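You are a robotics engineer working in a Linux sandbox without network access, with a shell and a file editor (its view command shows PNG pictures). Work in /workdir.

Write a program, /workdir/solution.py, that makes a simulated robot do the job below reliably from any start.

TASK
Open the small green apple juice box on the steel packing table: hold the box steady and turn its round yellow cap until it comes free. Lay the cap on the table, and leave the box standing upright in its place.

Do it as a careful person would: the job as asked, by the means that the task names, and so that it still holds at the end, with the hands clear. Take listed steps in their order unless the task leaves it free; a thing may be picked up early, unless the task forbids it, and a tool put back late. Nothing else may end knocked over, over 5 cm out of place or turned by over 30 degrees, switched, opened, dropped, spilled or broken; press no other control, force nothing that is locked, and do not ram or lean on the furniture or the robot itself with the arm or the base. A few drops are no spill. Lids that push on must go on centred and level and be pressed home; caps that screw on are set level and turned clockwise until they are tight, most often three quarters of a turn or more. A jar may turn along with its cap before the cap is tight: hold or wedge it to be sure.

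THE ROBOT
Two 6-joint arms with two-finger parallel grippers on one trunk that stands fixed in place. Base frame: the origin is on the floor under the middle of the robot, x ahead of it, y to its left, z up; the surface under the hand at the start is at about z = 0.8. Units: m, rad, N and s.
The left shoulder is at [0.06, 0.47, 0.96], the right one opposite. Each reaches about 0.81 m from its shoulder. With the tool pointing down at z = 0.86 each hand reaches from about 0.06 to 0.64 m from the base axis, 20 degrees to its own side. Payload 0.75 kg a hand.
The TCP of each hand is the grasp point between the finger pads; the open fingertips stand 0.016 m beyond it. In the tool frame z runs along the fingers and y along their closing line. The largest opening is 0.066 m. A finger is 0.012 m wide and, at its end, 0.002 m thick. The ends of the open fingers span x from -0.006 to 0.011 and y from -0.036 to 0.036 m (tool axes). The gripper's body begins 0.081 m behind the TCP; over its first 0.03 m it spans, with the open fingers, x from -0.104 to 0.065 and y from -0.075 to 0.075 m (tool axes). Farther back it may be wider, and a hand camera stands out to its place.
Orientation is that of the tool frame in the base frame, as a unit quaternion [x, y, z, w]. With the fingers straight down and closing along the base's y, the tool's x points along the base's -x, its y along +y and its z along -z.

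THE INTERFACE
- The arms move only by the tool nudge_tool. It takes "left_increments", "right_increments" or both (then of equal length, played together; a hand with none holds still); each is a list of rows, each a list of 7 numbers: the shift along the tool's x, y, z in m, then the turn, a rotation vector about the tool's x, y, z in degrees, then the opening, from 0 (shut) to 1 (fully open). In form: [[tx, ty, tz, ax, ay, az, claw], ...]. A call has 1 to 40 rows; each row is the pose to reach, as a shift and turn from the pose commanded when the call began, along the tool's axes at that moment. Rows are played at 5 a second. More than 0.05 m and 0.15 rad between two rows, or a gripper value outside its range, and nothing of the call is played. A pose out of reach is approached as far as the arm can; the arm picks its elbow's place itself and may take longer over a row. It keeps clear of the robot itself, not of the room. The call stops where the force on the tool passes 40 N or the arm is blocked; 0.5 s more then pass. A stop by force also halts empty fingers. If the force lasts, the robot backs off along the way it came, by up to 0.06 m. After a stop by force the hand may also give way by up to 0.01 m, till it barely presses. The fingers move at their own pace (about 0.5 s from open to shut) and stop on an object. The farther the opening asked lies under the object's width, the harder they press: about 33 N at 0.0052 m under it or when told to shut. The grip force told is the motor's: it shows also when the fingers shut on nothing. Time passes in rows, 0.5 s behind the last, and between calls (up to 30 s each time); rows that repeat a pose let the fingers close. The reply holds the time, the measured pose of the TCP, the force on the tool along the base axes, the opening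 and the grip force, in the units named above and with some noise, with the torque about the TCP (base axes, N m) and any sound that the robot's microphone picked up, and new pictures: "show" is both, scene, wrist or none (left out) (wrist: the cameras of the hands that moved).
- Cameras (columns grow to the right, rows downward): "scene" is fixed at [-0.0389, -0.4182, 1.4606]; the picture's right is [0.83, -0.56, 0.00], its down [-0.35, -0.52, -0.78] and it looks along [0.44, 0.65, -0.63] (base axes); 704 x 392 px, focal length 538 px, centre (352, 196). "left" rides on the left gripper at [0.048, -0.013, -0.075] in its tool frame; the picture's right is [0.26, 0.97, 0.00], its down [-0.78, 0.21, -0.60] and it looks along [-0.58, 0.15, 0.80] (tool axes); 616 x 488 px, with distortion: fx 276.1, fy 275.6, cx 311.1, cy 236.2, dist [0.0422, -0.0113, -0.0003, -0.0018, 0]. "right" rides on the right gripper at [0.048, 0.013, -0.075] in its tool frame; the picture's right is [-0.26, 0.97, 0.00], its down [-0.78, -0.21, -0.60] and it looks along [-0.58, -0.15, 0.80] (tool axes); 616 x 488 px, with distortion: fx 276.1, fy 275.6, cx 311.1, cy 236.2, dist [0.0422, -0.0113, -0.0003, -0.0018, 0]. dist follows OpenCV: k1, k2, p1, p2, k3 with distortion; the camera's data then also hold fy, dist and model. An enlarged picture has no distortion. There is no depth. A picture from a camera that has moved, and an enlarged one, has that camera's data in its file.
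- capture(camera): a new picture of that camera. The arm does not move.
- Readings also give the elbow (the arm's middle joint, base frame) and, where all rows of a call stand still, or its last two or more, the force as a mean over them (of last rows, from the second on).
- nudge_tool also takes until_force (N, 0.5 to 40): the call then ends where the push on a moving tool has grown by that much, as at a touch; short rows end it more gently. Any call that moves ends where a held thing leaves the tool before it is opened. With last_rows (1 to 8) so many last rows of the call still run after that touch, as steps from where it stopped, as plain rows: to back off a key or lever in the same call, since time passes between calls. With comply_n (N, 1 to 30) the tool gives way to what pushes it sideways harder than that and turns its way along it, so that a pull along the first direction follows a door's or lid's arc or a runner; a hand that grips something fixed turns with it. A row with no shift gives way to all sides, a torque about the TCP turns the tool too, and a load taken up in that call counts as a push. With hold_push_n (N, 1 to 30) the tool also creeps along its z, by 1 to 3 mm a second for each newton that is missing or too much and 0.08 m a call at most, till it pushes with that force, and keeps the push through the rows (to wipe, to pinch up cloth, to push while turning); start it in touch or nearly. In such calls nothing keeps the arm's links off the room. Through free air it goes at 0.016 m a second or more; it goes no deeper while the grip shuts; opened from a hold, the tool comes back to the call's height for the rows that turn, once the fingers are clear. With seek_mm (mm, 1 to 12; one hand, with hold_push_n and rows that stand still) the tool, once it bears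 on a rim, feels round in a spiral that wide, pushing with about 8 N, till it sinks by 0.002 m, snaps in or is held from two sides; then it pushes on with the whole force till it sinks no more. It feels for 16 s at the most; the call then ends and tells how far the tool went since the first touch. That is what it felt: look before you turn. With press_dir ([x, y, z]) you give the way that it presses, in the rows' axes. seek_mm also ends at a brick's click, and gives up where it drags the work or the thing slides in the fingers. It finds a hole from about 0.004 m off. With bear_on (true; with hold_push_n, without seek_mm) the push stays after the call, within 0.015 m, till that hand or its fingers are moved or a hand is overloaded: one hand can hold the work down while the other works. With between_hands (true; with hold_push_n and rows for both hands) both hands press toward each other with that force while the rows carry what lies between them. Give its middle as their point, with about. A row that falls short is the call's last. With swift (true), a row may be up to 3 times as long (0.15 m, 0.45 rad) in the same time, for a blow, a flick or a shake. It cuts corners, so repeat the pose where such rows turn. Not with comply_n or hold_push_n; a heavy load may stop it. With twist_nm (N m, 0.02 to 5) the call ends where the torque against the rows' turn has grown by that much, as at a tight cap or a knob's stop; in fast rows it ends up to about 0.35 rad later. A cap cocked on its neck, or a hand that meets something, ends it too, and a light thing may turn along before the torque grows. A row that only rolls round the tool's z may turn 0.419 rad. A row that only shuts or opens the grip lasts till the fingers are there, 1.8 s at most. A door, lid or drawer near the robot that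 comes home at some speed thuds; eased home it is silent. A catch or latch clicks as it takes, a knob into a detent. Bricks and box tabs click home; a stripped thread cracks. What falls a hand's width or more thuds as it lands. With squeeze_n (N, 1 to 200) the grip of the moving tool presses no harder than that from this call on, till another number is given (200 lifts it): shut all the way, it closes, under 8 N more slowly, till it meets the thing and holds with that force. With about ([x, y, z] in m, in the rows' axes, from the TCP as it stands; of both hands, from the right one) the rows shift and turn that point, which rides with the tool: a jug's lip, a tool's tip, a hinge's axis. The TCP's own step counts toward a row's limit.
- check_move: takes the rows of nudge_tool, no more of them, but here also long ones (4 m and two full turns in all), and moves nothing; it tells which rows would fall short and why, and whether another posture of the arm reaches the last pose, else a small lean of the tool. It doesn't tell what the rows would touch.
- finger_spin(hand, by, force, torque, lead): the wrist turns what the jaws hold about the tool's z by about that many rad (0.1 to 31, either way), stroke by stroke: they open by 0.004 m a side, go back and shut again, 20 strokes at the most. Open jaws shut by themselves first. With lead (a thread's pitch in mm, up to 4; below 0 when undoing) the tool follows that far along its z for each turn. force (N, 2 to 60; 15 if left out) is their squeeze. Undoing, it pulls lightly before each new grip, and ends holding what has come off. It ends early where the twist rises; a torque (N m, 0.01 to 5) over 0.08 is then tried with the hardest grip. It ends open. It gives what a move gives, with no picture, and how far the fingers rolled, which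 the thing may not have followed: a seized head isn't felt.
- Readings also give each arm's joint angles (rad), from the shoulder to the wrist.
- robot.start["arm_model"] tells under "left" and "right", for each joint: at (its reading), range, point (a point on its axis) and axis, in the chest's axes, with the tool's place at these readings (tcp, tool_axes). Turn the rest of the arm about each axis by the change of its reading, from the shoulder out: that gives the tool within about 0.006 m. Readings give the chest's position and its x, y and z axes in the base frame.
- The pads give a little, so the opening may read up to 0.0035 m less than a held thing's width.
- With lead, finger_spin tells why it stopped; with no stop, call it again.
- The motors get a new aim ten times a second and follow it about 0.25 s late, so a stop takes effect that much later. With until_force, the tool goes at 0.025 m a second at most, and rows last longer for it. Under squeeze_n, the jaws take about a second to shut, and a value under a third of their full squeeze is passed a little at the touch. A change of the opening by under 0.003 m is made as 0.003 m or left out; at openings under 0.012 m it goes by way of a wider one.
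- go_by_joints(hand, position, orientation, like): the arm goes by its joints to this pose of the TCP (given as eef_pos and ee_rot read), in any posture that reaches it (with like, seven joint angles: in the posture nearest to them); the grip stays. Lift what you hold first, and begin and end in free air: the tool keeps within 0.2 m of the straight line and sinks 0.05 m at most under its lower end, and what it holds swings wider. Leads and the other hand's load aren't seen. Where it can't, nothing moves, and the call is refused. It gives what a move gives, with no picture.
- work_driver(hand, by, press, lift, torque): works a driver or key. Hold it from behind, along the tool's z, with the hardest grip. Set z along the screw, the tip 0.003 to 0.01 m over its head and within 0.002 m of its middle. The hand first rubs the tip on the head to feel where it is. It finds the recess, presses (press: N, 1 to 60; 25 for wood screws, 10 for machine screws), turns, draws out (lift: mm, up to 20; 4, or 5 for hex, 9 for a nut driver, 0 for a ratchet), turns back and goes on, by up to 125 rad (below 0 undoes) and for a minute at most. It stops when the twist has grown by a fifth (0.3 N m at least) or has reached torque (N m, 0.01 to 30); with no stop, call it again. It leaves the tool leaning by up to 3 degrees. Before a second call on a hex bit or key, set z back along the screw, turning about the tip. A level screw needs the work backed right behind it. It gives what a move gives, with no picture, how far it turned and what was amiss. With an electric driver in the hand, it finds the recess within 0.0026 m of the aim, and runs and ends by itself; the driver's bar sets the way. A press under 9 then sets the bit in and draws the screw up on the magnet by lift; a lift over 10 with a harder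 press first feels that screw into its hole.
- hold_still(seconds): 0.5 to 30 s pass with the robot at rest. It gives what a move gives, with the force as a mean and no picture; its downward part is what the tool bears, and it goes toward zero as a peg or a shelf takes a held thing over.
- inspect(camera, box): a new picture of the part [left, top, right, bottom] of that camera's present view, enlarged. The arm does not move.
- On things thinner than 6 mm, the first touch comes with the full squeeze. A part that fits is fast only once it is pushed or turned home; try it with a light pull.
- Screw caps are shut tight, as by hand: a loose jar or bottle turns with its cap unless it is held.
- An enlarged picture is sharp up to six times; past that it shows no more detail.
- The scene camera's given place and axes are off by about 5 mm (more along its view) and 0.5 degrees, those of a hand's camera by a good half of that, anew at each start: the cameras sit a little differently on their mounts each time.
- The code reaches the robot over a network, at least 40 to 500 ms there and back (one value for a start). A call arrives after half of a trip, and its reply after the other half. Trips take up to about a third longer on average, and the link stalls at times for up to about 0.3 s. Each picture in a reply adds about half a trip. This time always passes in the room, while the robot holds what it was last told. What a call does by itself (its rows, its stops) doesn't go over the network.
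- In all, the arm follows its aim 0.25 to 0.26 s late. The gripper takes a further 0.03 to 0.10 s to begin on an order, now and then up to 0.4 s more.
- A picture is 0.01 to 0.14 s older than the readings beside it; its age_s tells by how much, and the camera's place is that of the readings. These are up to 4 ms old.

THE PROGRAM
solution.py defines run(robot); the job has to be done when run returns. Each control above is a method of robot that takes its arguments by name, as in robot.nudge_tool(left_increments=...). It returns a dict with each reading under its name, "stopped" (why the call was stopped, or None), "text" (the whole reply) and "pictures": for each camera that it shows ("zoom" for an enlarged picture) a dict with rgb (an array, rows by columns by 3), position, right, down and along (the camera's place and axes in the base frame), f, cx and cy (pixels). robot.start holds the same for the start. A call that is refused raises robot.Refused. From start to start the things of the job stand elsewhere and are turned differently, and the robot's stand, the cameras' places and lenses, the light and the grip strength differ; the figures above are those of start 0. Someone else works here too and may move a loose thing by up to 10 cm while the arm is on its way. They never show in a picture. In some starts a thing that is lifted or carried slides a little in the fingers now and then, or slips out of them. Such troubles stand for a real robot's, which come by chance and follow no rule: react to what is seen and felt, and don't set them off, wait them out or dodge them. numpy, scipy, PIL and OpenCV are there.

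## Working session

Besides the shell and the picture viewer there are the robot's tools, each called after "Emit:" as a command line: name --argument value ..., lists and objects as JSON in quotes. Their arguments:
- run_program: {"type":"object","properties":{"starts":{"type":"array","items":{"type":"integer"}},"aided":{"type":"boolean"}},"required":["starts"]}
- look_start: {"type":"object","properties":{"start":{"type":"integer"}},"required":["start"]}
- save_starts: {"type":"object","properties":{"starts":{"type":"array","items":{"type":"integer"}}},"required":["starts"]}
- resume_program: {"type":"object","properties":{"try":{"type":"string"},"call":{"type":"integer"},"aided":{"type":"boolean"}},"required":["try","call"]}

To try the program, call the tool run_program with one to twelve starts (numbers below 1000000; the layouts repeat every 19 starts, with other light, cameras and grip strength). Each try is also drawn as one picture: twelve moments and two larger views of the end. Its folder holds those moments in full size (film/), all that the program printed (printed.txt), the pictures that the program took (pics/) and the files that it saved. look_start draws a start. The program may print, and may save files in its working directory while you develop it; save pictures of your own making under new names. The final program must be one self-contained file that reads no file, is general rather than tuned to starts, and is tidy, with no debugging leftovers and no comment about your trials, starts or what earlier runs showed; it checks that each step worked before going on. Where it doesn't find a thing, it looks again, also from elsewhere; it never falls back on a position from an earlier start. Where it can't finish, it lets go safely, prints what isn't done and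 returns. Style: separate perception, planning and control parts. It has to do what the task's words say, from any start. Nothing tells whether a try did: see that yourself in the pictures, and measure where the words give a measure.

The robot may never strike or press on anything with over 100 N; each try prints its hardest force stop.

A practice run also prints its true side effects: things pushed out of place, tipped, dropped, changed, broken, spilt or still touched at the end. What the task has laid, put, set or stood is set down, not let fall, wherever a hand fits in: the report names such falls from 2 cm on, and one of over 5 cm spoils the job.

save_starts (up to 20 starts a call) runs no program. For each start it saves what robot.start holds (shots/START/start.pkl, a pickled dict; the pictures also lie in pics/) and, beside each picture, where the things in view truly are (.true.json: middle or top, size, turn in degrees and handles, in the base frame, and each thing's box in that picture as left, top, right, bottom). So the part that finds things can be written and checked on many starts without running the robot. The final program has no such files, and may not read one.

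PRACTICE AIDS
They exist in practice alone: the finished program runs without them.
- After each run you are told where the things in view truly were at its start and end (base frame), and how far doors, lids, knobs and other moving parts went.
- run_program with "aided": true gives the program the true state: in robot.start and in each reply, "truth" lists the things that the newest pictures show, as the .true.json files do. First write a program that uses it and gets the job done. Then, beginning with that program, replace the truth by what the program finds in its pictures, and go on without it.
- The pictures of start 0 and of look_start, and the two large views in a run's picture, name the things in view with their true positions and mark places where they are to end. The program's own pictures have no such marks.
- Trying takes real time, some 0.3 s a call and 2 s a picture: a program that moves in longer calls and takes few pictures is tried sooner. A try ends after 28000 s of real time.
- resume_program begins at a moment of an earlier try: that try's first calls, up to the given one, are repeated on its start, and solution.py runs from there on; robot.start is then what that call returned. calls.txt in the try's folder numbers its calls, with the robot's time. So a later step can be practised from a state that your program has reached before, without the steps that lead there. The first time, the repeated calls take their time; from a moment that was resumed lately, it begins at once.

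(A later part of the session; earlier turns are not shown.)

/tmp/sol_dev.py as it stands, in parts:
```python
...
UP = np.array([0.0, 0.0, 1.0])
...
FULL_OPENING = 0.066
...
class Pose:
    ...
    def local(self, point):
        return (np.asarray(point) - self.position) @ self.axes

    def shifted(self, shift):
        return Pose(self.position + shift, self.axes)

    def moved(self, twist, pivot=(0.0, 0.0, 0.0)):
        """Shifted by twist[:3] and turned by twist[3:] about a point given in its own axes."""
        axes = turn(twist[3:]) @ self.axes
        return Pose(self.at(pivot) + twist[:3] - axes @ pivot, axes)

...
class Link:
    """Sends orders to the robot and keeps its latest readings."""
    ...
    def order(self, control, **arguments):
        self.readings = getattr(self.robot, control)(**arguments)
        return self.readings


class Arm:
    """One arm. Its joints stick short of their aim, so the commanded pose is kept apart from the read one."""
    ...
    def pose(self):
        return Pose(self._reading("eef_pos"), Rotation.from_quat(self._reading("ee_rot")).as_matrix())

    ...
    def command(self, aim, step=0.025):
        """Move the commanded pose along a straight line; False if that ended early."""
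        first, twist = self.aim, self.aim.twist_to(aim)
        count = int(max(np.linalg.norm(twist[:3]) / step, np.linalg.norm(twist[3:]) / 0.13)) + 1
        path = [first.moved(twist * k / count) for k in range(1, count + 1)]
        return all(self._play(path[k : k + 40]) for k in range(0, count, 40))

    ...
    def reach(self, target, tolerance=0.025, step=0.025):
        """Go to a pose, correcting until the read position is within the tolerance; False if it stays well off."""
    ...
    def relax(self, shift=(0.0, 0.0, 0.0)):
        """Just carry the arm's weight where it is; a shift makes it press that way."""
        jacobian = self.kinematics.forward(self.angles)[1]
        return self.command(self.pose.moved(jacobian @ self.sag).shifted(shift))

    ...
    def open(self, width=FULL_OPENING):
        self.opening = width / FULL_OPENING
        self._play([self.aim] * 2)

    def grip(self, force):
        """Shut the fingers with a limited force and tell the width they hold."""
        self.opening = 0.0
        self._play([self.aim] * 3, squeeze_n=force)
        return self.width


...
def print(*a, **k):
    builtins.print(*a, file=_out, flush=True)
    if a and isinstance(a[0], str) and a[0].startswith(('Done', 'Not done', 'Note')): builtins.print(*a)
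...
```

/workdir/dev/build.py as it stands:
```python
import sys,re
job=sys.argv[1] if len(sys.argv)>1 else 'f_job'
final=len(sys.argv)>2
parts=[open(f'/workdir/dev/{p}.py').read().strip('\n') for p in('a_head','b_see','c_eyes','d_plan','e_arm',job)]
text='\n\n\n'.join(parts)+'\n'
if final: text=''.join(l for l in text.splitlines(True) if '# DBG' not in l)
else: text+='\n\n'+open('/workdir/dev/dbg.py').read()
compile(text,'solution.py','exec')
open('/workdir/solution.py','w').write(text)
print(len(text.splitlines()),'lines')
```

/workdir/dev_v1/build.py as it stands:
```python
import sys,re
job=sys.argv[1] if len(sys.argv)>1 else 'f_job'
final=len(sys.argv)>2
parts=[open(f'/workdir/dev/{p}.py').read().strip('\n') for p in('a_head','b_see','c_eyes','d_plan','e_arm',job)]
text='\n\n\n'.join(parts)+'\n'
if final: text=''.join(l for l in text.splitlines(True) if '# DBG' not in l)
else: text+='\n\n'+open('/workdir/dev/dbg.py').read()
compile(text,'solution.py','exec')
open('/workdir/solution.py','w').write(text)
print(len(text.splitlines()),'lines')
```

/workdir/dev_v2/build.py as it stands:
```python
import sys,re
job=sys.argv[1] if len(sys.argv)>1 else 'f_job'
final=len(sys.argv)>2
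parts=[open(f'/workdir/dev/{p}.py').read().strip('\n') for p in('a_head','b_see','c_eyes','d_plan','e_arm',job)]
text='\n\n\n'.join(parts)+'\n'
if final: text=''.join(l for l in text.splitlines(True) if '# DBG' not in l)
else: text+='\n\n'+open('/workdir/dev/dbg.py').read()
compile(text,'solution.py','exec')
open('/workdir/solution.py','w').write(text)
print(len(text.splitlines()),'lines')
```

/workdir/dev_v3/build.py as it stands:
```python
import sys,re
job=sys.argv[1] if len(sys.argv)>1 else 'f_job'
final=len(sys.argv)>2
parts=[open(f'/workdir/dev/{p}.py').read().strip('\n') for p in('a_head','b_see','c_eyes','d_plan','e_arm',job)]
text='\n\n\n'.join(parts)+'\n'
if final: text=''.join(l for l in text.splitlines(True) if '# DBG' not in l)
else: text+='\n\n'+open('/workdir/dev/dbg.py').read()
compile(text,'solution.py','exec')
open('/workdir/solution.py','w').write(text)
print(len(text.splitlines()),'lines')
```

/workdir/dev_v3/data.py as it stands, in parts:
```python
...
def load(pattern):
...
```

```bash
cd /workdir; cat dev/b_see.py
```

```text
# ----------------------------------------------------------------------------------------------
# Perception
# ----------------------------------------------------------------------------------------------

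GREEN, YELLOW, RED, PLAIN = (255, 0, 0), (0, 255, 0), (0, 0, 220), (0, 0, 0)
EDGE_GREEN, LETTERED_YELLOW = (160, 0, 0), (0, 50, 0)
BOX_MIDDLE = np.array([0.0, 0.0, 0.08])


def ramp(value, zero, one):
    return np.clip((value - zero) / (one - zero), 0, 1)


def colour_classes(rgb):
    """How green, how yellow and how red each pixel is, from 0 to 1."""
    r, g, b = np.moveaxis(rgb.astype(np.float32) + 6, 2, 0)
    hue, strength = (g - b) / np.maximum(r - b, 1), (r - b) / r
    green = ramp((g - np.maximum(r, b)) / g, 0.08, 0.28)
    overexposed = ramp(np.minimum(r, g), 240, 258)
    yellow = ramp(strength * (1 + 0.7 * overexposed), 0.25, 0.5) * ramp(hue, 0.56, 0.68) * ramp(hue, 1.3, 1.1)
    red = ramp(strength, 0.2, 0.4) * ramp(hue, 0.4, 0.2)
    return np.dstack([green, yellow, red]).astype(np.float32)


def blurred(image, sigma):
    return cv2.GaussianBlur(image, (0, 0), sigma)


def ring(radius, z):
    angles = np.linspace(0, 2 * np.pi, 40, endpoint=False)
    return np.column_stack([radius * np.cos(angles), radius * np.sin(angles), np.full(40, z)])


def rectangle(half_x, half_y, z):
    return np.array([[half_x, half_y, z], [-half_x, half_y, z], [-half_x, -half_y, z], [half_x, -half_y, z]])


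CAP_SOLID = np.vstack([ring(CAP_RADIUS, CAP_BOTTOM), ring(0.013, 0.1192), ring(0.0115, CAP_TOP)])


@dataclass(frozen=True)
class Camera:
    """A picture with its camera's pose and lens, and the solids known to block its view."""

    rgb: np.ndarray
    pose: Pose
    focal: np.ndarray
    centre: np.ndarray
    distortion: np.ndarray
    blockers: tuple = ()

    @staticmethod
    def of(picture):
        axes = np.column_stack([picture["right"], picture["down"], picture["along"]])
        return Camera(
            picture["rgb"],
            Pose(np.array(picture["position"], float), turn(turn_of(axes))),
            np.array([picture["f"], picture.get("fy", picture["f"])]),
            np.array([picture["cx"], picture["cy"]]) - 0.5,
            np.array(picture.get("dist", np.zeros(5)), float),
        )

    @property
    def size(self):
        return np.array(self.rgb.shape[1::-1])

    def project(self, points):
        local = self.pose.local(points)
        x, y = np.moveaxis(local[..., :2] / np.maximum(local[..., 2:], 1e-3), -1, 0)
        k1, k2, p1, p2 = self.distortion[:4]
        r2 = np.minimum(x * x + y * y, 2.5)
        gain = 1 + k1 * r2 + k2 * r2 * r2
        u = x * gain + 2 * p1 * x * y + p2 * (r2 + 2 * x * x)
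        v = y * gain + 2 * p2 * x * y + p1 * (r2 + 2 * y * y)
        return np.stack([u, v], -1) * self.focal + self.centre

    def at_height(self, pixel, z):
        """Where a pixel's ray meets a level plane, or None."""
        ideal = ((np.asarray(pixel, float) - self.centre) / self.focal).reshape(1, 1, 2)
        ray = self.pose.axes @ np.r_[cv2.undistortPoints(ideal, np.eye(3), self.distortion).ravel(), 1.0]
        if ray[2] > -0.05 or self.pose.position[2] < z:
            return None
        return self.pose.position + ray * (z - self.pose.position[2]) / ray[2]

    def outline(self, solids):
        """A mask of the pixels that these convex solids cover."""
        mask = np.zeros(self.rgb.shape[:2], np.uint8)
        for solid in solids:
            cv2.fillPoly(mask, [cv2.convexHull(self.project(solid).clip(-1e4, 1e4).astype(np.int32))], 1)
        return mask

    def sample(self, image, points):
        """The image's values at a grid of points, and which of the points are in the picture."""
        pixels = self.project(points).clip(-1e4, 1e4).astype(np.float32)
        inside = np.all((pixels >= 0) & (pixels <= self.size - 1), axis=-1)
        return cv2.remap(image, pixels, None, cv2.INTER_LINEAR), inside


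class BoxModel:
    """The juice box as flat coloured patches; origin under its middle, x along its wide faces."""

    def __init__(self, capped=True, cap_lift=0.0):
        self.top = np.vstack([rectangle(0.0221, 0.0169, z) for z in (BOX_HEIGHT, BOX_HEIGHT - 0.001)])
        self.ears = [
            np.array([[x, -0.016, BOX_HEIGHT], [x, 0.016, BOX_HEIGHT], [x, 0, BOX_HEIGHT - 0.0155]])
            for x in (0.0235, -0.0235)
        ]
        self.collar = ring(0.0163, 0.1065)
        if capped:
            self.spout = CAP_SOLID + cap_lift * UP, YELLOW
        else:
            self.spout = np.vstack([ring(0.011, 0.1065), ring(0.011, 0.118)]), PLAIN
        heights = np.linspace(0.0024, BOX_HEIGHT, 9)
        self.body = np.vstack([self._wall(k, u, heights) for k in range(4) for u in (-1, -0.5, 0, 0.5)])
        self.faces = [(level(k * np.pi / 2), self._wall(k, 0, BOX_HEIGHT / 2), self._label(k)) for k in range(4)]

    @staticmethod
    def _wall(face, across, z):
        """Points on one of the four slightly bulging walls; across runs from -1 to 1."""
        across, z = np.broadcast_arrays(np.asarray(across, float), np.asarray(z, float))
        swell = np.abs(np.sin(np.pi * z / BOX_HEIGHT)) ** 0.7
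        half_x, half_y, pillow = 0.0207 + 0.0018 * swell, 0.0155, swell * (1 - across**2)
        if face % 2:
            points = np.stack([-across * half_x, half_y + 0.0021 * pillow, z], -1)
        else:
            points = np.stack([half_x + 0.0003 * pillow, across * half_y, z], -1)
        return points * ([1, 1, 1] if face < 2 else [-1, -1, 1])

    def _band(self, face, half, low, high):
        z, across = np.linspace(low, high, 9), np.linspace(-half, half, 5)[1:-1]
        edges = (-half, z), (across, high), (half, z[::-1]), (across[::-1], low)
        return np.vstack([self._wall(face, *edge) for edge in edges])

    def _label(self, face):
        ground = self._band(face, 1, 0.0024, BOX_HEIGHT), GREEN
        if face % 2 == 0:
            return [ground, (self._band(face, 0.985, 0.004, 0.0969), PLAIN)]
        apple = ring(1, 0)
        return [
            ground,
            (self._band(face, 0.99, 0.0473, 0.0782), YELLOW),
            (self._band(face, 0.88, 0.0585, 0.0692), LETTERED_YELLOW),
            (self._wall(face, 0.76 * apple[:, 0], 0.0237 + 0.0188 * apple[:, 1]), RED),
        ]

    def layers(self, eye):
        """(points, colour, washed out by glare at a grazing view) from back to front."""
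        lid = [(self.top, GREEN, False), (self.collar, PLAIN, False), (*self.spout, False)]
        height = eye[2] - BOX_HEIGHT
        layers = [] if height > 0 else lid[::-1]
        layers.append((self.body, EDGE_GREEN, height > 1.5 * np.hypot(*eye[:2])))
        layers += [(ear, GREEN, False) for ear in self.ears]
        for normal, middle, patches in self.faces:
            facing = normal @ unit(eye - middle)
            if facing > 0:
                layers += [(points, colour, facing < 0.3) for points, colour in patches]
        layers += [(ear, GREEN, False) for ear in self.ears if (eye[0] - ear[0, 0]) * ear[0, 0] > 0]
        return layers + lid if height > 0 else layers


CAPPED_BOX, OPEN_BOX = BoxModel(True), BoxModel(False)


class Window:
    """An undistorted cut-out of a picture round a box pose, in which drawings of the box are compared."""

    def __init__(self, camera, box, pixels, margin):
        eye = camera.pose.position
        corners = box.at(np.vstack([rectangle(*BOX_HALF, 0), rectangle(*BOX_HALF, CAP_TOP)]))
        along = unit(box.at(BOX_MIDDLE) - eye)
        right = unit(np.cross(along, box.axes[:, 2]))
        self.pose = Pose(eye, np.column_stack([right, np.cross(along, right), along]))
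        flat = self._flat(corners).clip(-1.5, 1.5)
        span = np.sqrt(np.prod(np.ptp(flat, axis=0)))
        low, high = flat.min(0) - margin * span, flat.max(0) + margin * span
        self.focal = pixels / np.sqrt(np.prod(high - low))
        self.size = 4 * np.ceil((high - low) * self.focal / 4).astype(int)
        self.low = low
        grid = np.dstack(np.meshgrid(*(np.arange(2 * n) + 0.5 for n in self.size))) / (2 * self.focal) + low
        self.rgb, inside = camera.sample(
            blurred(camera.rgb, 0.6), self.pose.at(np.dstack([grid, np.ones(grid.shape[:2])]))
        )
        self.colours = colour_classes(self.rgb)
        hidden = self._paint([(solid, (255, 0, 0)) for solid in camera.blockers], 2, 1)[..., 0]
        self.visible = inside * (1 - hidden)

    def _flat(self, points):
        local = self.pose.local(points)
        return local[:, :2] / np.maximum(local[:, 2:], 0.005)

    def _shrunk(self, image, scale):
        return cv2.resize(image, [int(n * scale) for n in self.size], interpolation=cv2.INTER_AREA)

    def _paint(self, solids, scale, fine=4):
        width, height = (self.size * scale * fine).astype(int)
        canvas = np.zeros((height, width, 3), np.uint8)
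        for points, colour in solids:
            pixels = (self._flat(points) - self.low) * self.focal * scale * fine - 0.5
            cv2.fillPoly(canvas, [cv2.convexHull(np.round(16 * pixels).astype(np.int32))], colour, shift=4)
        return self._shrunk(canvas, scale).astype(np.float32) / 255

    def seen(self, scale):
        return self._shrunk(self.colours, scale)

    def drawn(self, model, box, scale):
        layers = model.layers(box.local(self.pose.position))
        return self._paint([(box.at(points), colour) for points, colour, _ in layers], scale)

    def in_view(self, scale):
        return self._shrunk(self.visible, scale)

    def unglared(self, model, box, scale):
        layers = model.layers(box.local(self.pose.position))
        glare = self._paint([(box.at(points), (255 * int(washed), 0, 0)) for points, _, washed in layers], scale)
        return 1 - cv2.dilate(glare[..., 0], np.ones((3, 3)))

    def weights(self, model, box, scale):
        return (self.in_view(scale) * self.unglared(model, box, scale))[..., None]

    def pixel_size(self, box, scale):
        return self.pose.local(box.at(BOX_MIDDLE))[2] / (self.focal * scale)

    def yellow_share(self, solid):
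        """Which share of a solid's outline is yellow, as far as it is in view."""
        shown = self._paint([(solid, (255, 0, 0))], 1)[..., 0] * self.in_view(1)
        return (shown * self.seen(1)[..., 1]).sum() / (shown.sum() + 1e-6)


@dataclass(frozen=True)
class Sighting:
    """A fitted box pose; match is 1 where drawing and picture agree fully, 0 where not at all."""

    pose: Pose
    match: float
    window: Window

    @property
    def good(self):
        return self.match > 0.7

    @property
    def capped(self):
        return self.window.yellow_share(self.pose.at(CAP_SOLID)) > 0.4


def best_placement(camera, model, guesses, margin):
    """The guess, slid sideways in the picture, whose drawing covers the seen colours best."""
    window = Window(camera, guesses[0], 110 * (1 + margin), margin)
    in_view = window.in_view(0.5)
    seen = blurred(window.seen(0.5) * in_view[..., None], 1.2)
    scored = []
    for guess in guesses:
        drawn = window.drawn(model, guess, 0.5) * window.unglared(model, guess, 0.5)[..., None]
        drawn = blurred(drawn, 1.2)
        x, y, width, height = cv2.boundingRect((drawn.max(2) > 0.02).astype(np.uint8))
        if width == 0:
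            continue
        drawn = drawn[y : y + height, x : x + width]
        gain = 2.5 * cv2.matchTemplate(seen, drawn, cv2.TM_CCORR)
        gain -= cv2.matchTemplate(in_view, (drawn**2).sum(2), cv2.TM_CCORR)
        _, score, _, corner = cv2.minMaxLoc(gain)
        shift = window.pose.axes[:, :2] @ np.subtract(corner, (x, y)) * window.pixel_size(guess, 0.5)
        scored.append((score, guess.shifted(shift)))
    return max(scored, key=lambda item: item[0])[1] if scored else guesses[0]


def fit_box(camera, model, box, expected, spread):
    """Refine a box pose, coarse to fine; spread tells how far it may stray from the expected one."""
    for margin, scale in ((0.3, 0.25), (0.2, 0.5), (0.15, 1.0)):
        window = Window(camera, box, 160, margin)
        seen, weights = window.seen(scale), window.weights(model, box, scale)
        steps = 0.7 * window.pixel_size(box, scale) * np.array([1, 1, 1, 25, 25, 40])

        def misfit(pose):
            return blurred((window.drawn(model, pose, scale) - seen) * weights, 1.0).ravel()

        for _ in range(8):
            error = misfit(box)
            slopes = np.column_stack(
                [misfit(box.moved(d, BOX_MIDDLE)) - misfit(box.moved(-d, BOX_MIDDLE)) for d in np.diag(steps)]
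            ) / (2 * steps)
            trusted = slopes / (1 + (error[:, None] / 0.5) ** 2)
            stray = expected.twist_to(box)
            stray[:3] = box.at(BOX_MIDDLE) - expected.at(BOX_MIDDLE)
            normal = trusted.T @ slopes + np.diag(spread**-2.0 + 0.003 / steps**2)
            change = -np.linalg.solve(normal, trusted.T @ error + stray / spread**2)
            change /= max(1.0, np.abs(change / steps).max() / 8)
            box = box.moved(change, BOX_MIDDLE)
            if np.abs(change / steps).max() < 0.1:
                break
    whole = blurred(window.drawn(model, box, 1) * window.unglared(model, box, 1)[..., None], 1.5)
    drawn, seen = blurred(window.drawn(model, box, 1) * weights, 1.5), blurred(seen * weights, 1.5)
    seen *= cv2.dilate((whole.max(2) > 0.02).astype(np.uint8), np.ones((9, 9)))[..., None]
    match = (drawn * seen).sum() / np.sqrt((drawn**2).sum() * (seen**2).sum() + 1e-6)
    shown = drawn.sum() / (whole.sum() + 1e-6)
    return Sighting(box, float(match * min(1.0, shown / 0.5)), window)


def within_work_area(point):
    return 0.1 < point[0] < 0.72 and abs(point[1]) < 0.7


def box_candidates(camera):
    """Places on the table under green patches that have yellow close by, the likeliest first."""
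    colours = colour_classes(blurred(camera.rgb, 0.7))
    painted = ((colours[..., 0] > 0.5) | (colours[..., 1] > 0.7)).astype(np.uint8)
    count, labels, _, middles = cv2.connectedComponentsWithStats(cv2.dilate(painted, np.ones((7, 7))))
    green, yellow = (np.bincount(labels.ravel(), colours[..., k].ravel(), count) for k in (0, 1))
    places = []
    for k in 1 + np.argsort(-(green * yellow)[1:]):
        point = camera.at_height(middles[k], TABLE_Z + BOX_MIDDLE[2])
        if green[k] > 12 and point is not None and within_work_area(point):
            places.append(point - BOX_MIDDLE)
    return places[:3]


@dataclass(frozen=True)
class LooseCap:
    """A cap lying on the table; size and misfit compare the seen outline with the drawn one."""

    place: np.ndarray
    size: float
    misfit: float

    @property
    def good(self):
        return 0.82 < self.size < 1.18 and self.misfit < 0.035


def fit_cap(camera, outline):
    """Compare an outline's widths in all directions with a cap's; None if it isn't over the table."""
    directions = ring(1, 0)[:, :2]
    extents = outline @ directions.T
    middle = camera.at_height(2 * extents.max(0) @ directions / len(directions), TABLE_Z + CAP_TOP - CAP_MIDDLE)
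    if middle is None or not within_work_area(middle):
        return None
    drawn = camera.project(middle + CAP_SOLID - CAP_MIDDLE * UP) @ directions.T
    ratios = (np.ptp(extents, axis=0) + 1) / np.ptp(drawn, axis=0)
    return LooseCap(np.r_[middle[:2], TABLE_Z], ratios.mean(), ratios.std() / ratios.mean())


def loose_caps(camera, purity):
    """A cap fitted to each patch of at least so pure a yellow that is roughly of a cap's size."""
    yellow = colour_classes(blurred(camera.rgb, 0.7))[..., 1] > purity
    mask = cv2.morphologyEx(yellow.astype(np.uint8), cv2.MORPH_OPEN, np.ones((3, 3)))
    outlines = cv2.findContours(mask, cv2.RETR_EXTERNAL, cv2.CHAIN_APPROX_SIMPLE)[0]
    caps = [fit_cap(camera, outline[:, 0]) for outline in outlines if cv2.contourArea(outline) > 30]
    return [cap for cap in caps if cap is not None and 0.6 < cap.size < 1.4]


def clutter(camera, place, radius=0.045):
    """How unlike bare steel the table looks round a place: about 0 where it is bare, 1 and more where not."""
    line = np.arange(-radius, radius, 0.0015)
    offsets = np.dstack([*np.meshgrid(line, line), np.zeros((len(line), len(line)))])
    patch, inside = camera.sample(blurred(camera.rgb.astype(np.float32), 0.8), place + offsets)
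    hidden, _ = camera.sample(cv2.dilate(camera.outline(camera.blockers), np.ones((15, 15))), place + offsets)
    near = np.linalg.norm(offsets, axis=2) < radius
    shown = near & (cv2.erode((inside & (hidden == 0)).astype(np.uint8), np.ones((9, 9))) > 0)
    if shown.sum() < 0.2 * near.sum():
        return 1.0
    light = np.log(patch + 25)
    edges = np.abs(blurred(light, 0.8) - blurred(light, 1.8)).max(2)
    return np.percentile(edges[shown], 98) / 0.05 + 0.7 * (1 - shown.sum() / near.sum())


def fingertip_outline(opening):
    """Points along the outline of both fingertips as a hand camera sees it, with their directions."""
    points, directions = [], []
    for side in (1, -1):
        heel = np.array([-0.0018, side * opening / 2, FINGERTIP])
        toe = np.array([0.008, side * opening / 2, FINGERTIP])
        back = toe + [0, side * 0.0016, 0]
        edges = (heel + [-0.0043, 0, -0.025], heel), (heel, toe), (back, back + [0.004, side * 0.009, -0.02])
        for first, last in edges:
            points.append(first + np.linspace(0.08, 0.92, 12)[:, None] * (last - first))
            directions.append(np.tile(side * (last - first), (12, 1)))
    return np.vstack(points), np.vstack(directions)


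def finger_solids(opening):
    """Generous hulls of the two fingers, in tool axes."""
    sections = (FINGERTIP + 0.001, -0.003, 0.009, 0.003), (-0.04, -0.013, 0.021, 0.028)
    return [
        np.array([[x, side * (opening / 2 + y), z] for z, *xs, thick in sections for x in xs for y in (-0.001, thick)])
        for side in (1, -1)
    ]


def mount_error(camera, opening):
    """How far a hand camera (posed in tool axes) sits from its stated place, going by the fingertips."""
    points, directions = fingertip_outline(opening)
    tangents = camera.project(points + 0.01 * directions) - camera.project(points)
    outward = (tangents / np.linalg.norm(tangents, axis=1, keepdims=True))[:, ::-1] * [1, -1]
    light = np.log(blurred(camera.rgb.astype(np.float32).mean(2), 0.8) + 15)
    error = np.zeros(3)
    for span, count, width in ((0.01, 21, 2.5), (0.0015, 11, 1.2), (0.0004, 9, 1.2)):
        line = np.linspace(-span, span, count)
        trials = error + np.stack(np.meshgrid(line, line, line), -1).reshape(-1, 3)
        pixels = camera.project(points - trials[:, None])
        outer, inner = (
            map_coordinates(light, (pixels + way * width * outward).T[::-1], order=1, mode="nearest") for way in (1, -1)
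        )
        contrast = np.tanh((outer - inner) / 0.6).mean(0)
        error = trials[contrast.argmax()]
    return error if contrast.max() > 0.4 else np.zeros(3)
```

```bash
cd /workdir; mkdir -p dev_v4; cp dev/*.py dev_v4/; cat > dev/x_stick.py <<'E'
def run(robot):
    link = Link(robot)
    arm = Arm(link, "right")
    arm.opening = 0.046 / FULL_OPENING
    def show(tag):
        t = [x for x in link.readings.get("truth", []) if x["name"] == "lid"]
        print("Note", tag, "t %.1f" % link.readings["time"], "tcp", arm.pose.position * 1e3, "w %.1f" % (arm.width * 1e3), [(x["centre"], x["yaw"], x["tilt"], arm.pose.local(x["centre"]) * 1e3) for x in t])
    show("start")
    arm.command(arm.aim.shifted(0.025 * UP)); show("up")
    robot.inspect(camera="right", box=[160, 80, 460, 320])
    for k in range(20):
        link.order("hold_still", seconds=3); robot.capture(camera="right"); show("wait")
E
python3 dev/build.py x_stick
```

```text
1043 lines
```

Emit:
resume_program --try "038_start600001" --call 83 --aided true

```text
start 600001: the program ran to its end; ended at 183 s after 42 calls; force stops 0; side effects: juice is still touched; picture: runs/039_start600001/film.png
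truly, at the start (base frame, m): juice box middle [0.319, -0.011, 0.859], turned -63.0 degrees; lid middle [0.319, -0.011, 0.916], turned -63.0 degrees; rubber stamp middle [0.51, 0.07, 0.839], turned -90.0 degrees; tare key middle [0.517, 0.17, 0.841], slid to -0.0 (shut 0.0, open 0.002); marker pen middle [0.472, 0.25, 0.809], turned -90.0 degrees; packing slip middle [0.52, -0.03, 0.8], turned -90.0 degrees; void slip middle [0.51, -0.17, 0.8], its own corners [[0.468, -0.11, 0.8], [0.477, -0.235, 0.8], [0.552, -0.23, 0.8], [0.543, -0.105, 0.8]], 100% lying open; label roll middle [0.58, -0.15, 0.838], turned -90.0 degrees
truly, at the end (base frame, m): juice box middle [0.326, -0.013, 0.859], turned -63.0 degrees; lid middle [0.351, -0.165, 0.805], turned 176.0 degrees; void slip middle [0.51, -0.17, 0.8], its own corners [[0.468, -0.11, 0.8], [0.477, -0.235, 0.8], [0.552, -0.23, 0.8], [0.543, -0.105, 0.8]], 100% lying open; rubber stamp middle [0.51, 0.07, 0.839], turned -90.0 degrees; packing slip middle [0.52, -0.03, 0.8], turned -90.0 degrees; label roll middle [0.58, -0.15, 0.838], turned -90.0 degrees; tare key middle [0.517, 0.17, 0.841], slid to -0.0 (shut 0.0, open 0.002); nut bag middle [0.6, -0.33, 0.815]; marker pen middle [0.472, 0.25, 0.809], turned -90.0 degrees; ink pad middle [0.715, -0.185, 0.808], turned -90.0 degrees; print key middle [0.677, -0.045, 0.89], slid to -0.0 (shut 0.0, open 0.002); label printer middle [0.727, -0.01, 0.844], turned -90.0 degrees; parcel scale middle [0.638, 0.25, 0.826], turned -90.0 degrees; label roll middle [0.762, -0.01, 0.847], turned -90.0 degrees; printer lid middle [0.763, -0.01, 0.903], turned to -0.0 degrees (shut 0.0, open 100.0)
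truly, parts that move: tare key slides from 0 (shut) to 2 (open) mm: -0 at the start, -0 to -0 on the way, -0 at the end; print key slides from 0 (shut) to 2 (open) mm: -0 at the start, -0 to -0 on the way, -0 at the end; printer lid turns from 0 (shut) to 100 (open) degrees: -0 at the start, -0 to -0 on the way, -0 at the end
 46.2 [([0.354, -0.165, 0.809], 172.0, 5, array([-2.1, -5.7,  6.6]))]
Note up t 103.6 tcp [ 345.4 -165.6  830. ] w 46.2 [([0.351, -0.169, 0.823], 172.0, 4, array([-1.6, -6.4,  6.9]))]
Note wait t 107.6 tcp [ 347.  -165.1  831.9] w 46.2 [([0.352, -0.168, 0.825], 172.0, 4, array([-1.5, -5.6,  6.8]))]
Note wait t 111.5 tcp [ 347.3 -164.7  833.1] w 46.2 [([0.352, -0.167, 0.826], 172.0, 4, array([-1.7, -5. ,  7.1]))]
Note wait t 115.5 tcp [ 347.9 -164.2  834.1] w 46.2 [([0.353, -0.167, 0.827], 172.0, 4, array([-1.6, -5.6,  7. ]))]
Note wait t 119.5 tcp [ 348.4 -164.1  834.7] w 46.2 [([0.353, -0.167, 0.828], 172.0, 4, array([-1.2, -5.4,  6.7]))]
Note wait t 123.5 tcp [ 348.7 -164.2  835.3] w 46.2 [([0.354, -0.167, 0.828], 173.0, 4, array([-1.7, -5.8,  7.3]))]
Note wait t 127.5 tcp [ 348.9 -163.9  835.9] w 46.2 [([0.354, -0.167, 0.829], 173.0, 4, array([-1.4, -5.9,  6.9]))]
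Note wait t 131.4 tcp [ 349.1 -163.8  836.4] w 46.2 [([0.354, -0.167, 0.829], 173.0, 4, array([-1.2, -5.8,  7.4]))]
Note wait t 135.4 tcp [ 349.1 -163.9  836.8] w 46.2 [([0.354, -0.167, 0.83], 173.0, 4, array([-1.2, -5.7,  6.8]))]
Note wait t 139.4 tcp [ 349.3 -163.8  837.2] w 46.2 [([0.354, -0.167, 0.83], 173.0, 4, array([-1. , -5.6,  7.2]))]
Note wait t 143.4 tcp [ 349.2 -164.1  837.8] w 46.2 [([0.354, -0.167, 0.83], 175.0, 1, array([-1.3, -5.5,  7.8]))]
Note wait t 147.3 tcp [ 349.3 -164.1  838.1] w 46.2 [([0.354, -0.167, 0.83], 175.0, 2, array([-1.2, -5.4,  8.1]))]
Note wait t 151.2 tcp [ 349.7 -163.9  838.5] w 46.2 [([0.354, -0.167, 0.831], 175.0, 2, array([-0.8, -5.3,  7.5]))]
Note wait t 155.2 tcp [ 349.8 -163.9  838.7] w 46.2 [([0.354, -0.167, 0.831], 175.0, 2, array([-0.7, -5.2,  7.7]))]
Note wait t 159.1 tcp [ 349.9 -163.9  839. ] w 46.2 [([0.354, -0.167, 0.831], 175.0, 2, array([-0.7, -5.1,  8. ]))]
Note wait t 163.1 tcp [ 349.8 -164.   839.2] w 46.2 [([0.354, -0.167, 0.831], 175.0, 2, array([-0.8, -5.1,  8.2]))]
Note wait t 167.1 tcp [ 349.9 -163.9  839.4] w 46.2 [([0.354, -0.167, 0.832], 175.0, 2, array([-0.7, -5.1,  7.4]))]
Note wait t 171.0 tcp [ 350.  -163.9  839.6] w 46.2 [([0.354, -0.167, 0.832], 175.0, 2, array([-0.6, -5.1,  7.6]))]
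Note wait t 175.0 tcp [ 350.  -163.8  839.9] w 46.2 [([0.351, -0.165, 0.805], 176.0, 0, array([ 0.2, -1.7, 34.9]))]
Note wait t 178.9 tcp [ 350.1 -163.8  840.1] w 46.2 [([0.351, -0.165, 0.805], 176.0, 0, array([ 0.3, -1.6, 35.1]))]
Note wait t 182.8 tcp [ 350.1 -163.8  840.3] w 46.2 [([0.351, -0.165, 0.805], 176.0, 0, array([ 0.3, -1.6, 35.3]))]
```

```bash
cd /workdir; cat > dev/x_stick.py <<'E'
def run(robot):
    link = Link(robot)
    arm = Arm(link, "right")
    arm.opening = 0.046 / FULL_OPENING
    def show(tag):
        t = [x for x in link.readings.get("truth", []) if x["name"] == "lid"]
        print("Note", tag, "t %.1f" % link.readings["time"], "tcp", arm.pose.position * 1e3, "w %.1f" % (arm.width * 1e3), [(x["centre"], x["yaw"], x["tilt"], arm.pose.local(x["centre"]) * 1e3) for x in t])
    show("start")
    robot.inspect(camera="right", box=[220, 140, 340, 260])
    for force in (2, 10, 20, 35):
        arm.grip(force); show("grip %d" % force)
        arm.open(0.046); show("open")
    arm.command(arm.aim.shifted(0.025 * UP)); show("up")
E
python3 dev/build.py x_stick
```

```text
1044 lines
```

Emit:
resume_program --try "038_start600001" --call 83 --aided true

```text
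start 600001: the program ran to its end; ended at 118 s after 10 calls; force stops 0; side effects: juice is still touched; picture: runs/040_start600001/film.png
truly, at the start (base frame, m): juice box middle [0.319, -0.011, 0.859], turned -63.0 degrees; lid middle [0.319, -0.011, 0.916], turned -63.0 degrees; rubber stamp middle [0.51, 0.07, 0.839], turned -90.0 degrees; tare key middle [0.517, 0.17, 0.841], slid to -0.0 (shut 0.0, open 0.002); marker pen middle [0.472, 0.25, 0.809], turned -90.0 degrees; packing slip middle [0.52, -0.03, 0.8], turned -90.0 degrees; void slip middle [0.51, -0.17, 0.8], its own corners [[0.468, -0.11, 0.8], [0.477, -0.235, 0.8], [0.552, -0.23, 0.8], [0.543, -0.105, 0.8]], 100% lying open; label roll middle [0.58, -0.15, 0.838], turned -90.0 degrees
truly, at the end (base frame, m): juice box middle [0.326, -0.013, 0.859], turned -63.0 degrees; lid middle [0.347, -0.159, 0.805], turned 175.0 degrees; void slip middle [0.51, -0.17, 0.8], its own corners [[0.468, -0.11, 0.8], [0.477, -0.235, 0.8], [0.552, -0.23, 0.8], [0.543, -0.105, 0.8]], 100% lying open; rubber stamp middle [0.51, 0.07, 0.839], turned -90.0 degrees; packing slip middle [0.52, -0.03, 0.8], turned -90.0 degrees; label roll middle [0.58, -0.15, 0.838], turned -90.0 degrees; tare key middle [0.517, 0.17, 0.841], slid to -0.0 (shut 0.0, open 0.002); marker pen middle [0.472, 0.25, 0.809], turned -90.0 degrees; nut bag middle [0.6, -0.33, 0.815]; print key middle [0.677, -0.045, 0.89], slid to -0.0 (shut 0.0, open 0.002); ink pad middle [0.715, -0.185, 0.808], turned -90.0 degrees; label printer middle [0.727, -0.01, 0.844], turned -90.0 degrees; parcel scale middle [0.638, 0.25, 0.826], turned -90.0 degrees; label roll middle [0.762, -0.01, 0.847], turned -90.0 degrees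; printer lid middle [0.763, -0.01, 0.903], turned to -0.0 degrees (shut 0.0, open 100.0)
truly, parts that move: tare key slides from 0 (shut) to 2 (open) mm: -0 at the start, -0 to -0 on the way, -0 at the end; print key slides from 0 (shut) to 2 (open) mm: -0 at the start, -0 to -0 on the way, -0 at the end; printer lid turns from 0 (shut) to 100 (open) degrees: -0 at the start, -0 to -0 on the way, -0 at the end
Note start t 102.4 tcp [ 348.5 -162.6  815.6] w 46.2 [([0.354, -0.165, 0.809], 172.0, 5, array([-2.1, -5.7,  6.6]))]
Note grip 2 t 105.4 tcp [ 348.7 -162.8  815.7] w 26.4 [([0.347, -0.159, 0.809], 172.0, 5, array([-1.5,  3.8,  6.7]))]
Note open t 106.8 tcp [ 348.7 -162.8  815.7] w 46.5 [([0.354, -0.166, 0.809], 172.0, 5, array([-1.4, -6.1,  6.7]))]
Note grip 10 t 109.5 tcp [ 348.8 -163.   815.8] w 26.4 [([0.347, -0.159, 0.809], 172.0, 5, array([-1.6,  4. ,  6.8]))]
Note open t 110.8 tcp [ 348.9 -163.1  815.9] w 46.2 [([0.354, -0.166, 0.809], 172.0, 5, array([-1.5, -5.7,  6.9]))]
Note grip 20 t 112.7 tcp [ 349.  -163.1  816.1] w 26.1 [([0.347, -0.159, 0.806], 175.0, 0, array([-1.5,  4.2, 10.1]))]
Note open t 114.0 tcp [ 349.  -163.1  816.1] w 46.2 [([0.347, -0.159, 0.805], 174.0, 0, array([-1.5,  4.2, 11.1]))]
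Note grip 35 t 115.5 tcp [ 349.  -163.1  816.2] w 25.7 [([0.347, -0.159, 0.806], 174.0, 0, array([-1.5,  4.2, 10.2]))]
Note open t 116.8 tcp [ 349.  -163.1  816.2] w 45.9 [([0.347, -0.159, 0.805], 175.0, 0, array([-1.5,  4.2, 11.2]))]
Note up t 117.9 tcp [ 345.6 -166.5  830.4] w 45.9 [([0.347, -0.159, 0.805], 175.0, 0, array([-6.8,  4.1, 25.3]))]
```

```bash
cd /workdir; cat > dev/x_stick.py <<'E'
def run(robot):
    link = Link(robot)
    arm = Arm(link, "right")
    arm.opening = 0.031 / FULL_OPENING
    rng = np.random.default_rng(1)
    def truth(name="lid"):
        t = [x for x in link.readings.get("truth", []) if x["name"] == name]
        return np.array(t[0]["centre"]), t[0]["tilt"]
    arm.relax()
    P0 = arm.pose
    c0 = truth()[0]
    for k in range(60):
        depth, force = rng.uniform(0.004, 0.010), (35, 12)[k % 2]
        c, tilt = truth()
        if abs(c[2] - c0[2]) > 0.004:
            print("Note lost", c, tilt); break
        P = P0.moved(np.r_[0, 0, -depth, 0, 0, rng.uniform(-0.1, 0.3)])
        arm.reach(P, 0.001)
        w = arm.grip(force)
        robot.capture(camera="right") if k == 0 else None
        loc = arm.pose.local(truth()[0])
        arm.reach(arm.pose.shifted(0.009 * UP), 0.001, step=0.006)
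        w2 = arm.grip(10)
        before = truth()
        arm.open(0.034)
        after = truth()
        hooked = after[0][2] > c0[2] + 0.004
        print("k", k, "force", force, "depth %.1f" % (depth * 1e3), "loc", loc * 1e3, "w %.1f %.1f" % (w * 1e3, w2 * 1e3), before, after, "HOOK" if hooked else "")
        if hooked:
            for f in (20, 35, 20, 35):
                arm.grip(f); arm.open(0.034)
                print("k", k, "remedy", f, truth())
                if truth()[0][2] < c0[2] + 0.004: break
            else:
                arm.grip(10); arm.reach(P, 0.001); arm.open(0.034)
E
python3 dev/build.py x_stick
```

```text
1066 lines
```

Emit:
resume_program --try "038_start600001" --call 57 --aided true

```text
start 600001: the program ran to its end; ended at 114 s after 33 calls; force stops 0; side effects: juice is still touched; picture: runs/041_start600001/film.png
truly, at the start (base frame, m): juice box middle [0.319, -0.011, 0.859], turned -63.0 degrees; lid middle [0.319, -0.011, 0.916], turned -63.0 degrees; rubber stamp middle [0.51, 0.07, 0.839], turned -90.0 degrees; tare key middle [0.517, 0.17, 0.841], slid to -0.0 (shut 0.0, open 0.002); marker pen middle [0.472, 0.25, 0.809], turned -90.0 degrees; packing slip middle [0.52, -0.03, 0.8], turned -90.0 degrees; void slip middle [0.51, -0.17, 0.8], its own corners [[0.468, -0.11, 0.8], [0.477, -0.235, 0.8], [0.552, -0.23, 0.8], [0.543, -0.105, 0.8]], 100% lying open; label roll middle [0.58, -0.15, 0.838], turned -90.0 degrees
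truly, at the end (base frame, m): juice box middle [0.323, -0.014, 0.859], turned -63.0 degrees; lid middle [0.347, 0.061, 0.805], turned -28.0 degrees; rubber stamp middle [0.51, 0.07, 0.839], turned -90.0 degrees; packing slip middle [0.52, -0.03, 0.8], turned -90.0 degrees; void slip middle [0.51, -0.17, 0.8], its own corners [[0.468, -0.11, 0.8], [0.477, -0.235, 0.8], [0.552, -0.23, 0.8], [0.543, -0.105, 0.8]], 100% lying open; tare key middle [0.517, 0.17, 0.841], slid to -0.0 (shut 0.0, open 0.002); label roll middle [0.58, -0.15, 0.838], turned -90.0 degrees; marker pen middle [0.472, 0.25, 0.809], turned -90.0 degrees; print key middle [0.677, -0.045, 0.89], slid to -0.0 (shut 0.0, open 0.002); label printer middle [0.727, -0.01, 0.844], turned -90.0 degrees; parcel scale middle [0.638, 0.25, 0.826], turned -90.0 degrees; ink pad middle [0.715, -0.185, 0.808], turned -90.0 degrees; nut bag middle [0.6, -0.33, 0.815]; printer lid middle [0.763, -0.01, 0.903], turned to -0.0 degrees (shut 0.0, open 100.0); label roll middle [0.762, -0.01, 0.847], turned -90.0 degrees
truly, parts that move: tare key slides from 0 (shut) to 2 (open) mm: -0 at the start, -0 to -0 on the way, -0 at the end; print key slides from 0 (shut) to 2 (open) mm: -0 at the start, -0 to -0 on the way, -0 at the end; printer lid turns from 0 (shut) to 100 (open) degrees: -0 at the start, -0 to -0 on the way, -0 at the end
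Note lost [0.3 0.1 0.8] 179
```

```bash
cd /workdir; grep "^k " runs/041_start600001/debug.txt | cut -c1-200; python3 - <<'E'
import pickle
L=pickle.load(open('/workdir/runs/041_start600001/log.pkl','rb'))
print([x for x in L[0][2]['truth'] if x['name']=='lid'])
E
```

```text
k 0 force 35 depth 7.1 loc [-5.  -4.6  7.4] w 26.1 26.7 (array([ 0.3, -0. ,  0.9]), 2) (array([ 0.3, -0. ,  0.9]), 0) 
k 1 force 12 depth 4.9 loc [-4.3 -5.3  6.9] w 27.1 26.7 (array([ 0.3, -0. ,  0.9]), 4) (array([ 0.3, -0. ,  0.9]), 39) 
k 2 force 35 depth 5.9 loc [-9.2 -4.2  6.5] w 25.7 26.4 (array([ 0.3, -0. ,  0.9]), 27) (array([0.3, 0.1, 0.8]), 179) 
[{'name': 'lid', 'centre': [0.329, -0.013, 0.919], 'size': [0.027, 0.027, 0.011], 'yaw': -63.0, 'tilt': 2, 'foot_top_z': [0.913, 0.926]}]
```

```bash
cd /workdir; cat > dev/x_stick.py <<'E'
def run(robot):
    link = Link(robot)
    arm = Arm(link, "right")
    arm.opening = 0.0
    rng = np.random.default_rng(1)
    def truth(name="lid"):
        t = [x for x in link.readings.get("truth", []) if x["name"] == name]
        return np.array(t[0]["centre"]) * 1e3, t[0]["tilt"]
    P0 = arm.pose.shifted(0.006 * UP)
    c0 = truth()[0]
    for k in range(70):
        depth, force = rng.uniform(0.003, 0.009), (35, 35, 12)[k % 3]
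        c, tilt = truth()
        if abs(c[2] - c0[2]) > 3:
            print("Note lost", c, tilt); break
        P = P0.moved(np.r_[0, 0, -depth, 0, 0, rng.uniform(-0.1, 0.3)])
        w = arm.width
        if k:
            arm.reach(P, 0.001)
            w = arm.grip(force)
        loc = arm.pose.local(truth()[0] / 1e3)
        low = truth()[0][2]
        arm.reach(arm.pose.shifted(0.004 * UP), 0.001, step=0.006)
        before = truth()
        arm.open(0.030)
        after = truth()
        hooked = after[0][2] > low + 1.5
        print("k", k, "force", force, "depth %.1f" % (depth * 1e3), "loc", loc * 1e3, "w %.1f" % (w * 1e3), low, before, after, "HOOK" if hooked else "")
        if hooked:
            for f in (20, 35, 20, 35):
                arm.grip(f); arm.open(0.030)
                print("k", k, "remedy", f, truth())
                if truth()[0][2] < low + 1.5: break
            else:
                arm.grip(10); arm.reach(P, 0.001); arm.open(0.04); arm.open(0.03)
E
python3 dev/build.py x_stick
```

```text
1066 lines
```

Emit:
resume_program --try "038_start600001" --call 63 --aided true

```text
start 600001: the program ran to its end; ended at 883 s after 670 calls; force stops 0; side effects: juice is still touched; picture: runs/042_start600001/film.png
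truly, at the start (base frame, m): juice box middle [0.319, -0.011, 0.859], turned -63.0 degrees; lid middle [0.319, -0.011, 0.916], turned -63.0 degrees; rubber stamp middle [0.51, 0.07, 0.839], turned -90.0 degrees; tare key middle [0.517, 0.17, 0.841], slid to -0.0 (shut 0.0, open 0.002); marker pen middle [0.472, 0.25, 0.809], turned -90.0 degrees; packing slip middle [0.52, -0.03, 0.8], turned -90.0 degrees; void slip middle [0.51, -0.17, 0.8], its own corners [[0.468, -0.11, 0.8], [0.477, -0.235, 0.8], [0.552, -0.23, 0.8], [0.543, -0.105, 0.8]], 100% lying open; label roll middle [0.58, -0.15, 0.838], turned -90.0 degrees
truly, at the end (base frame, m): juice box middle [0.311, -0.019, 0.86], turned -64.0 degrees; lid middle [0.308, -0.016, 0.92], turned -60.0 degrees; packing slip middle [0.52, -0.03, 0.8], turned -90.0 degrees; rubber stamp middle [0.51, 0.07, 0.839], turned -90.0 degrees; void slip middle [0.51, -0.17, 0.8], its own corners [[0.468, -0.11, 0.8], [0.477, -0.235, 0.8], [0.552, -0.23, 0.8], [0.543, -0.105, 0.8]], 100% lying open; label roll middle [0.58, -0.15, 0.838], turned -90.0 degrees; marker pen middle [0.472, 0.25, 0.809], turned -90.0 degrees; print key middle [0.677, -0.045, 0.89], slid to -0.0 (shut 0.0, open 0.002); label printer middle [0.727, -0.01, 0.844], turned -90.0 degrees; parcel scale middle [0.638, 0.25, 0.826], turned -90.0 degrees; ink pad middle [0.715, -0.185, 0.808], turned -90.0 degrees; printer lid middle [0.763, -0.01, 0.903], turned to -0.0 degrees (shut 0.0, open 100.0); label roll middle [0.762, -0.01, 0.847], turned -90.0 degrees
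truly, parts that move: tare key slides from 0 (shut) to 2 (open) mm: -0 at the start, -0 to -0 on the way, -0 at the end; print key slides from 0 (shut) to 2 (open) mm: -0 at the start, -0 to -0 on the way, -0 at the end; printer lid turns from 0 (shut) to 100 (open) degrees: -0 at the start, -0 to -0 on the way, -0 at the end
```

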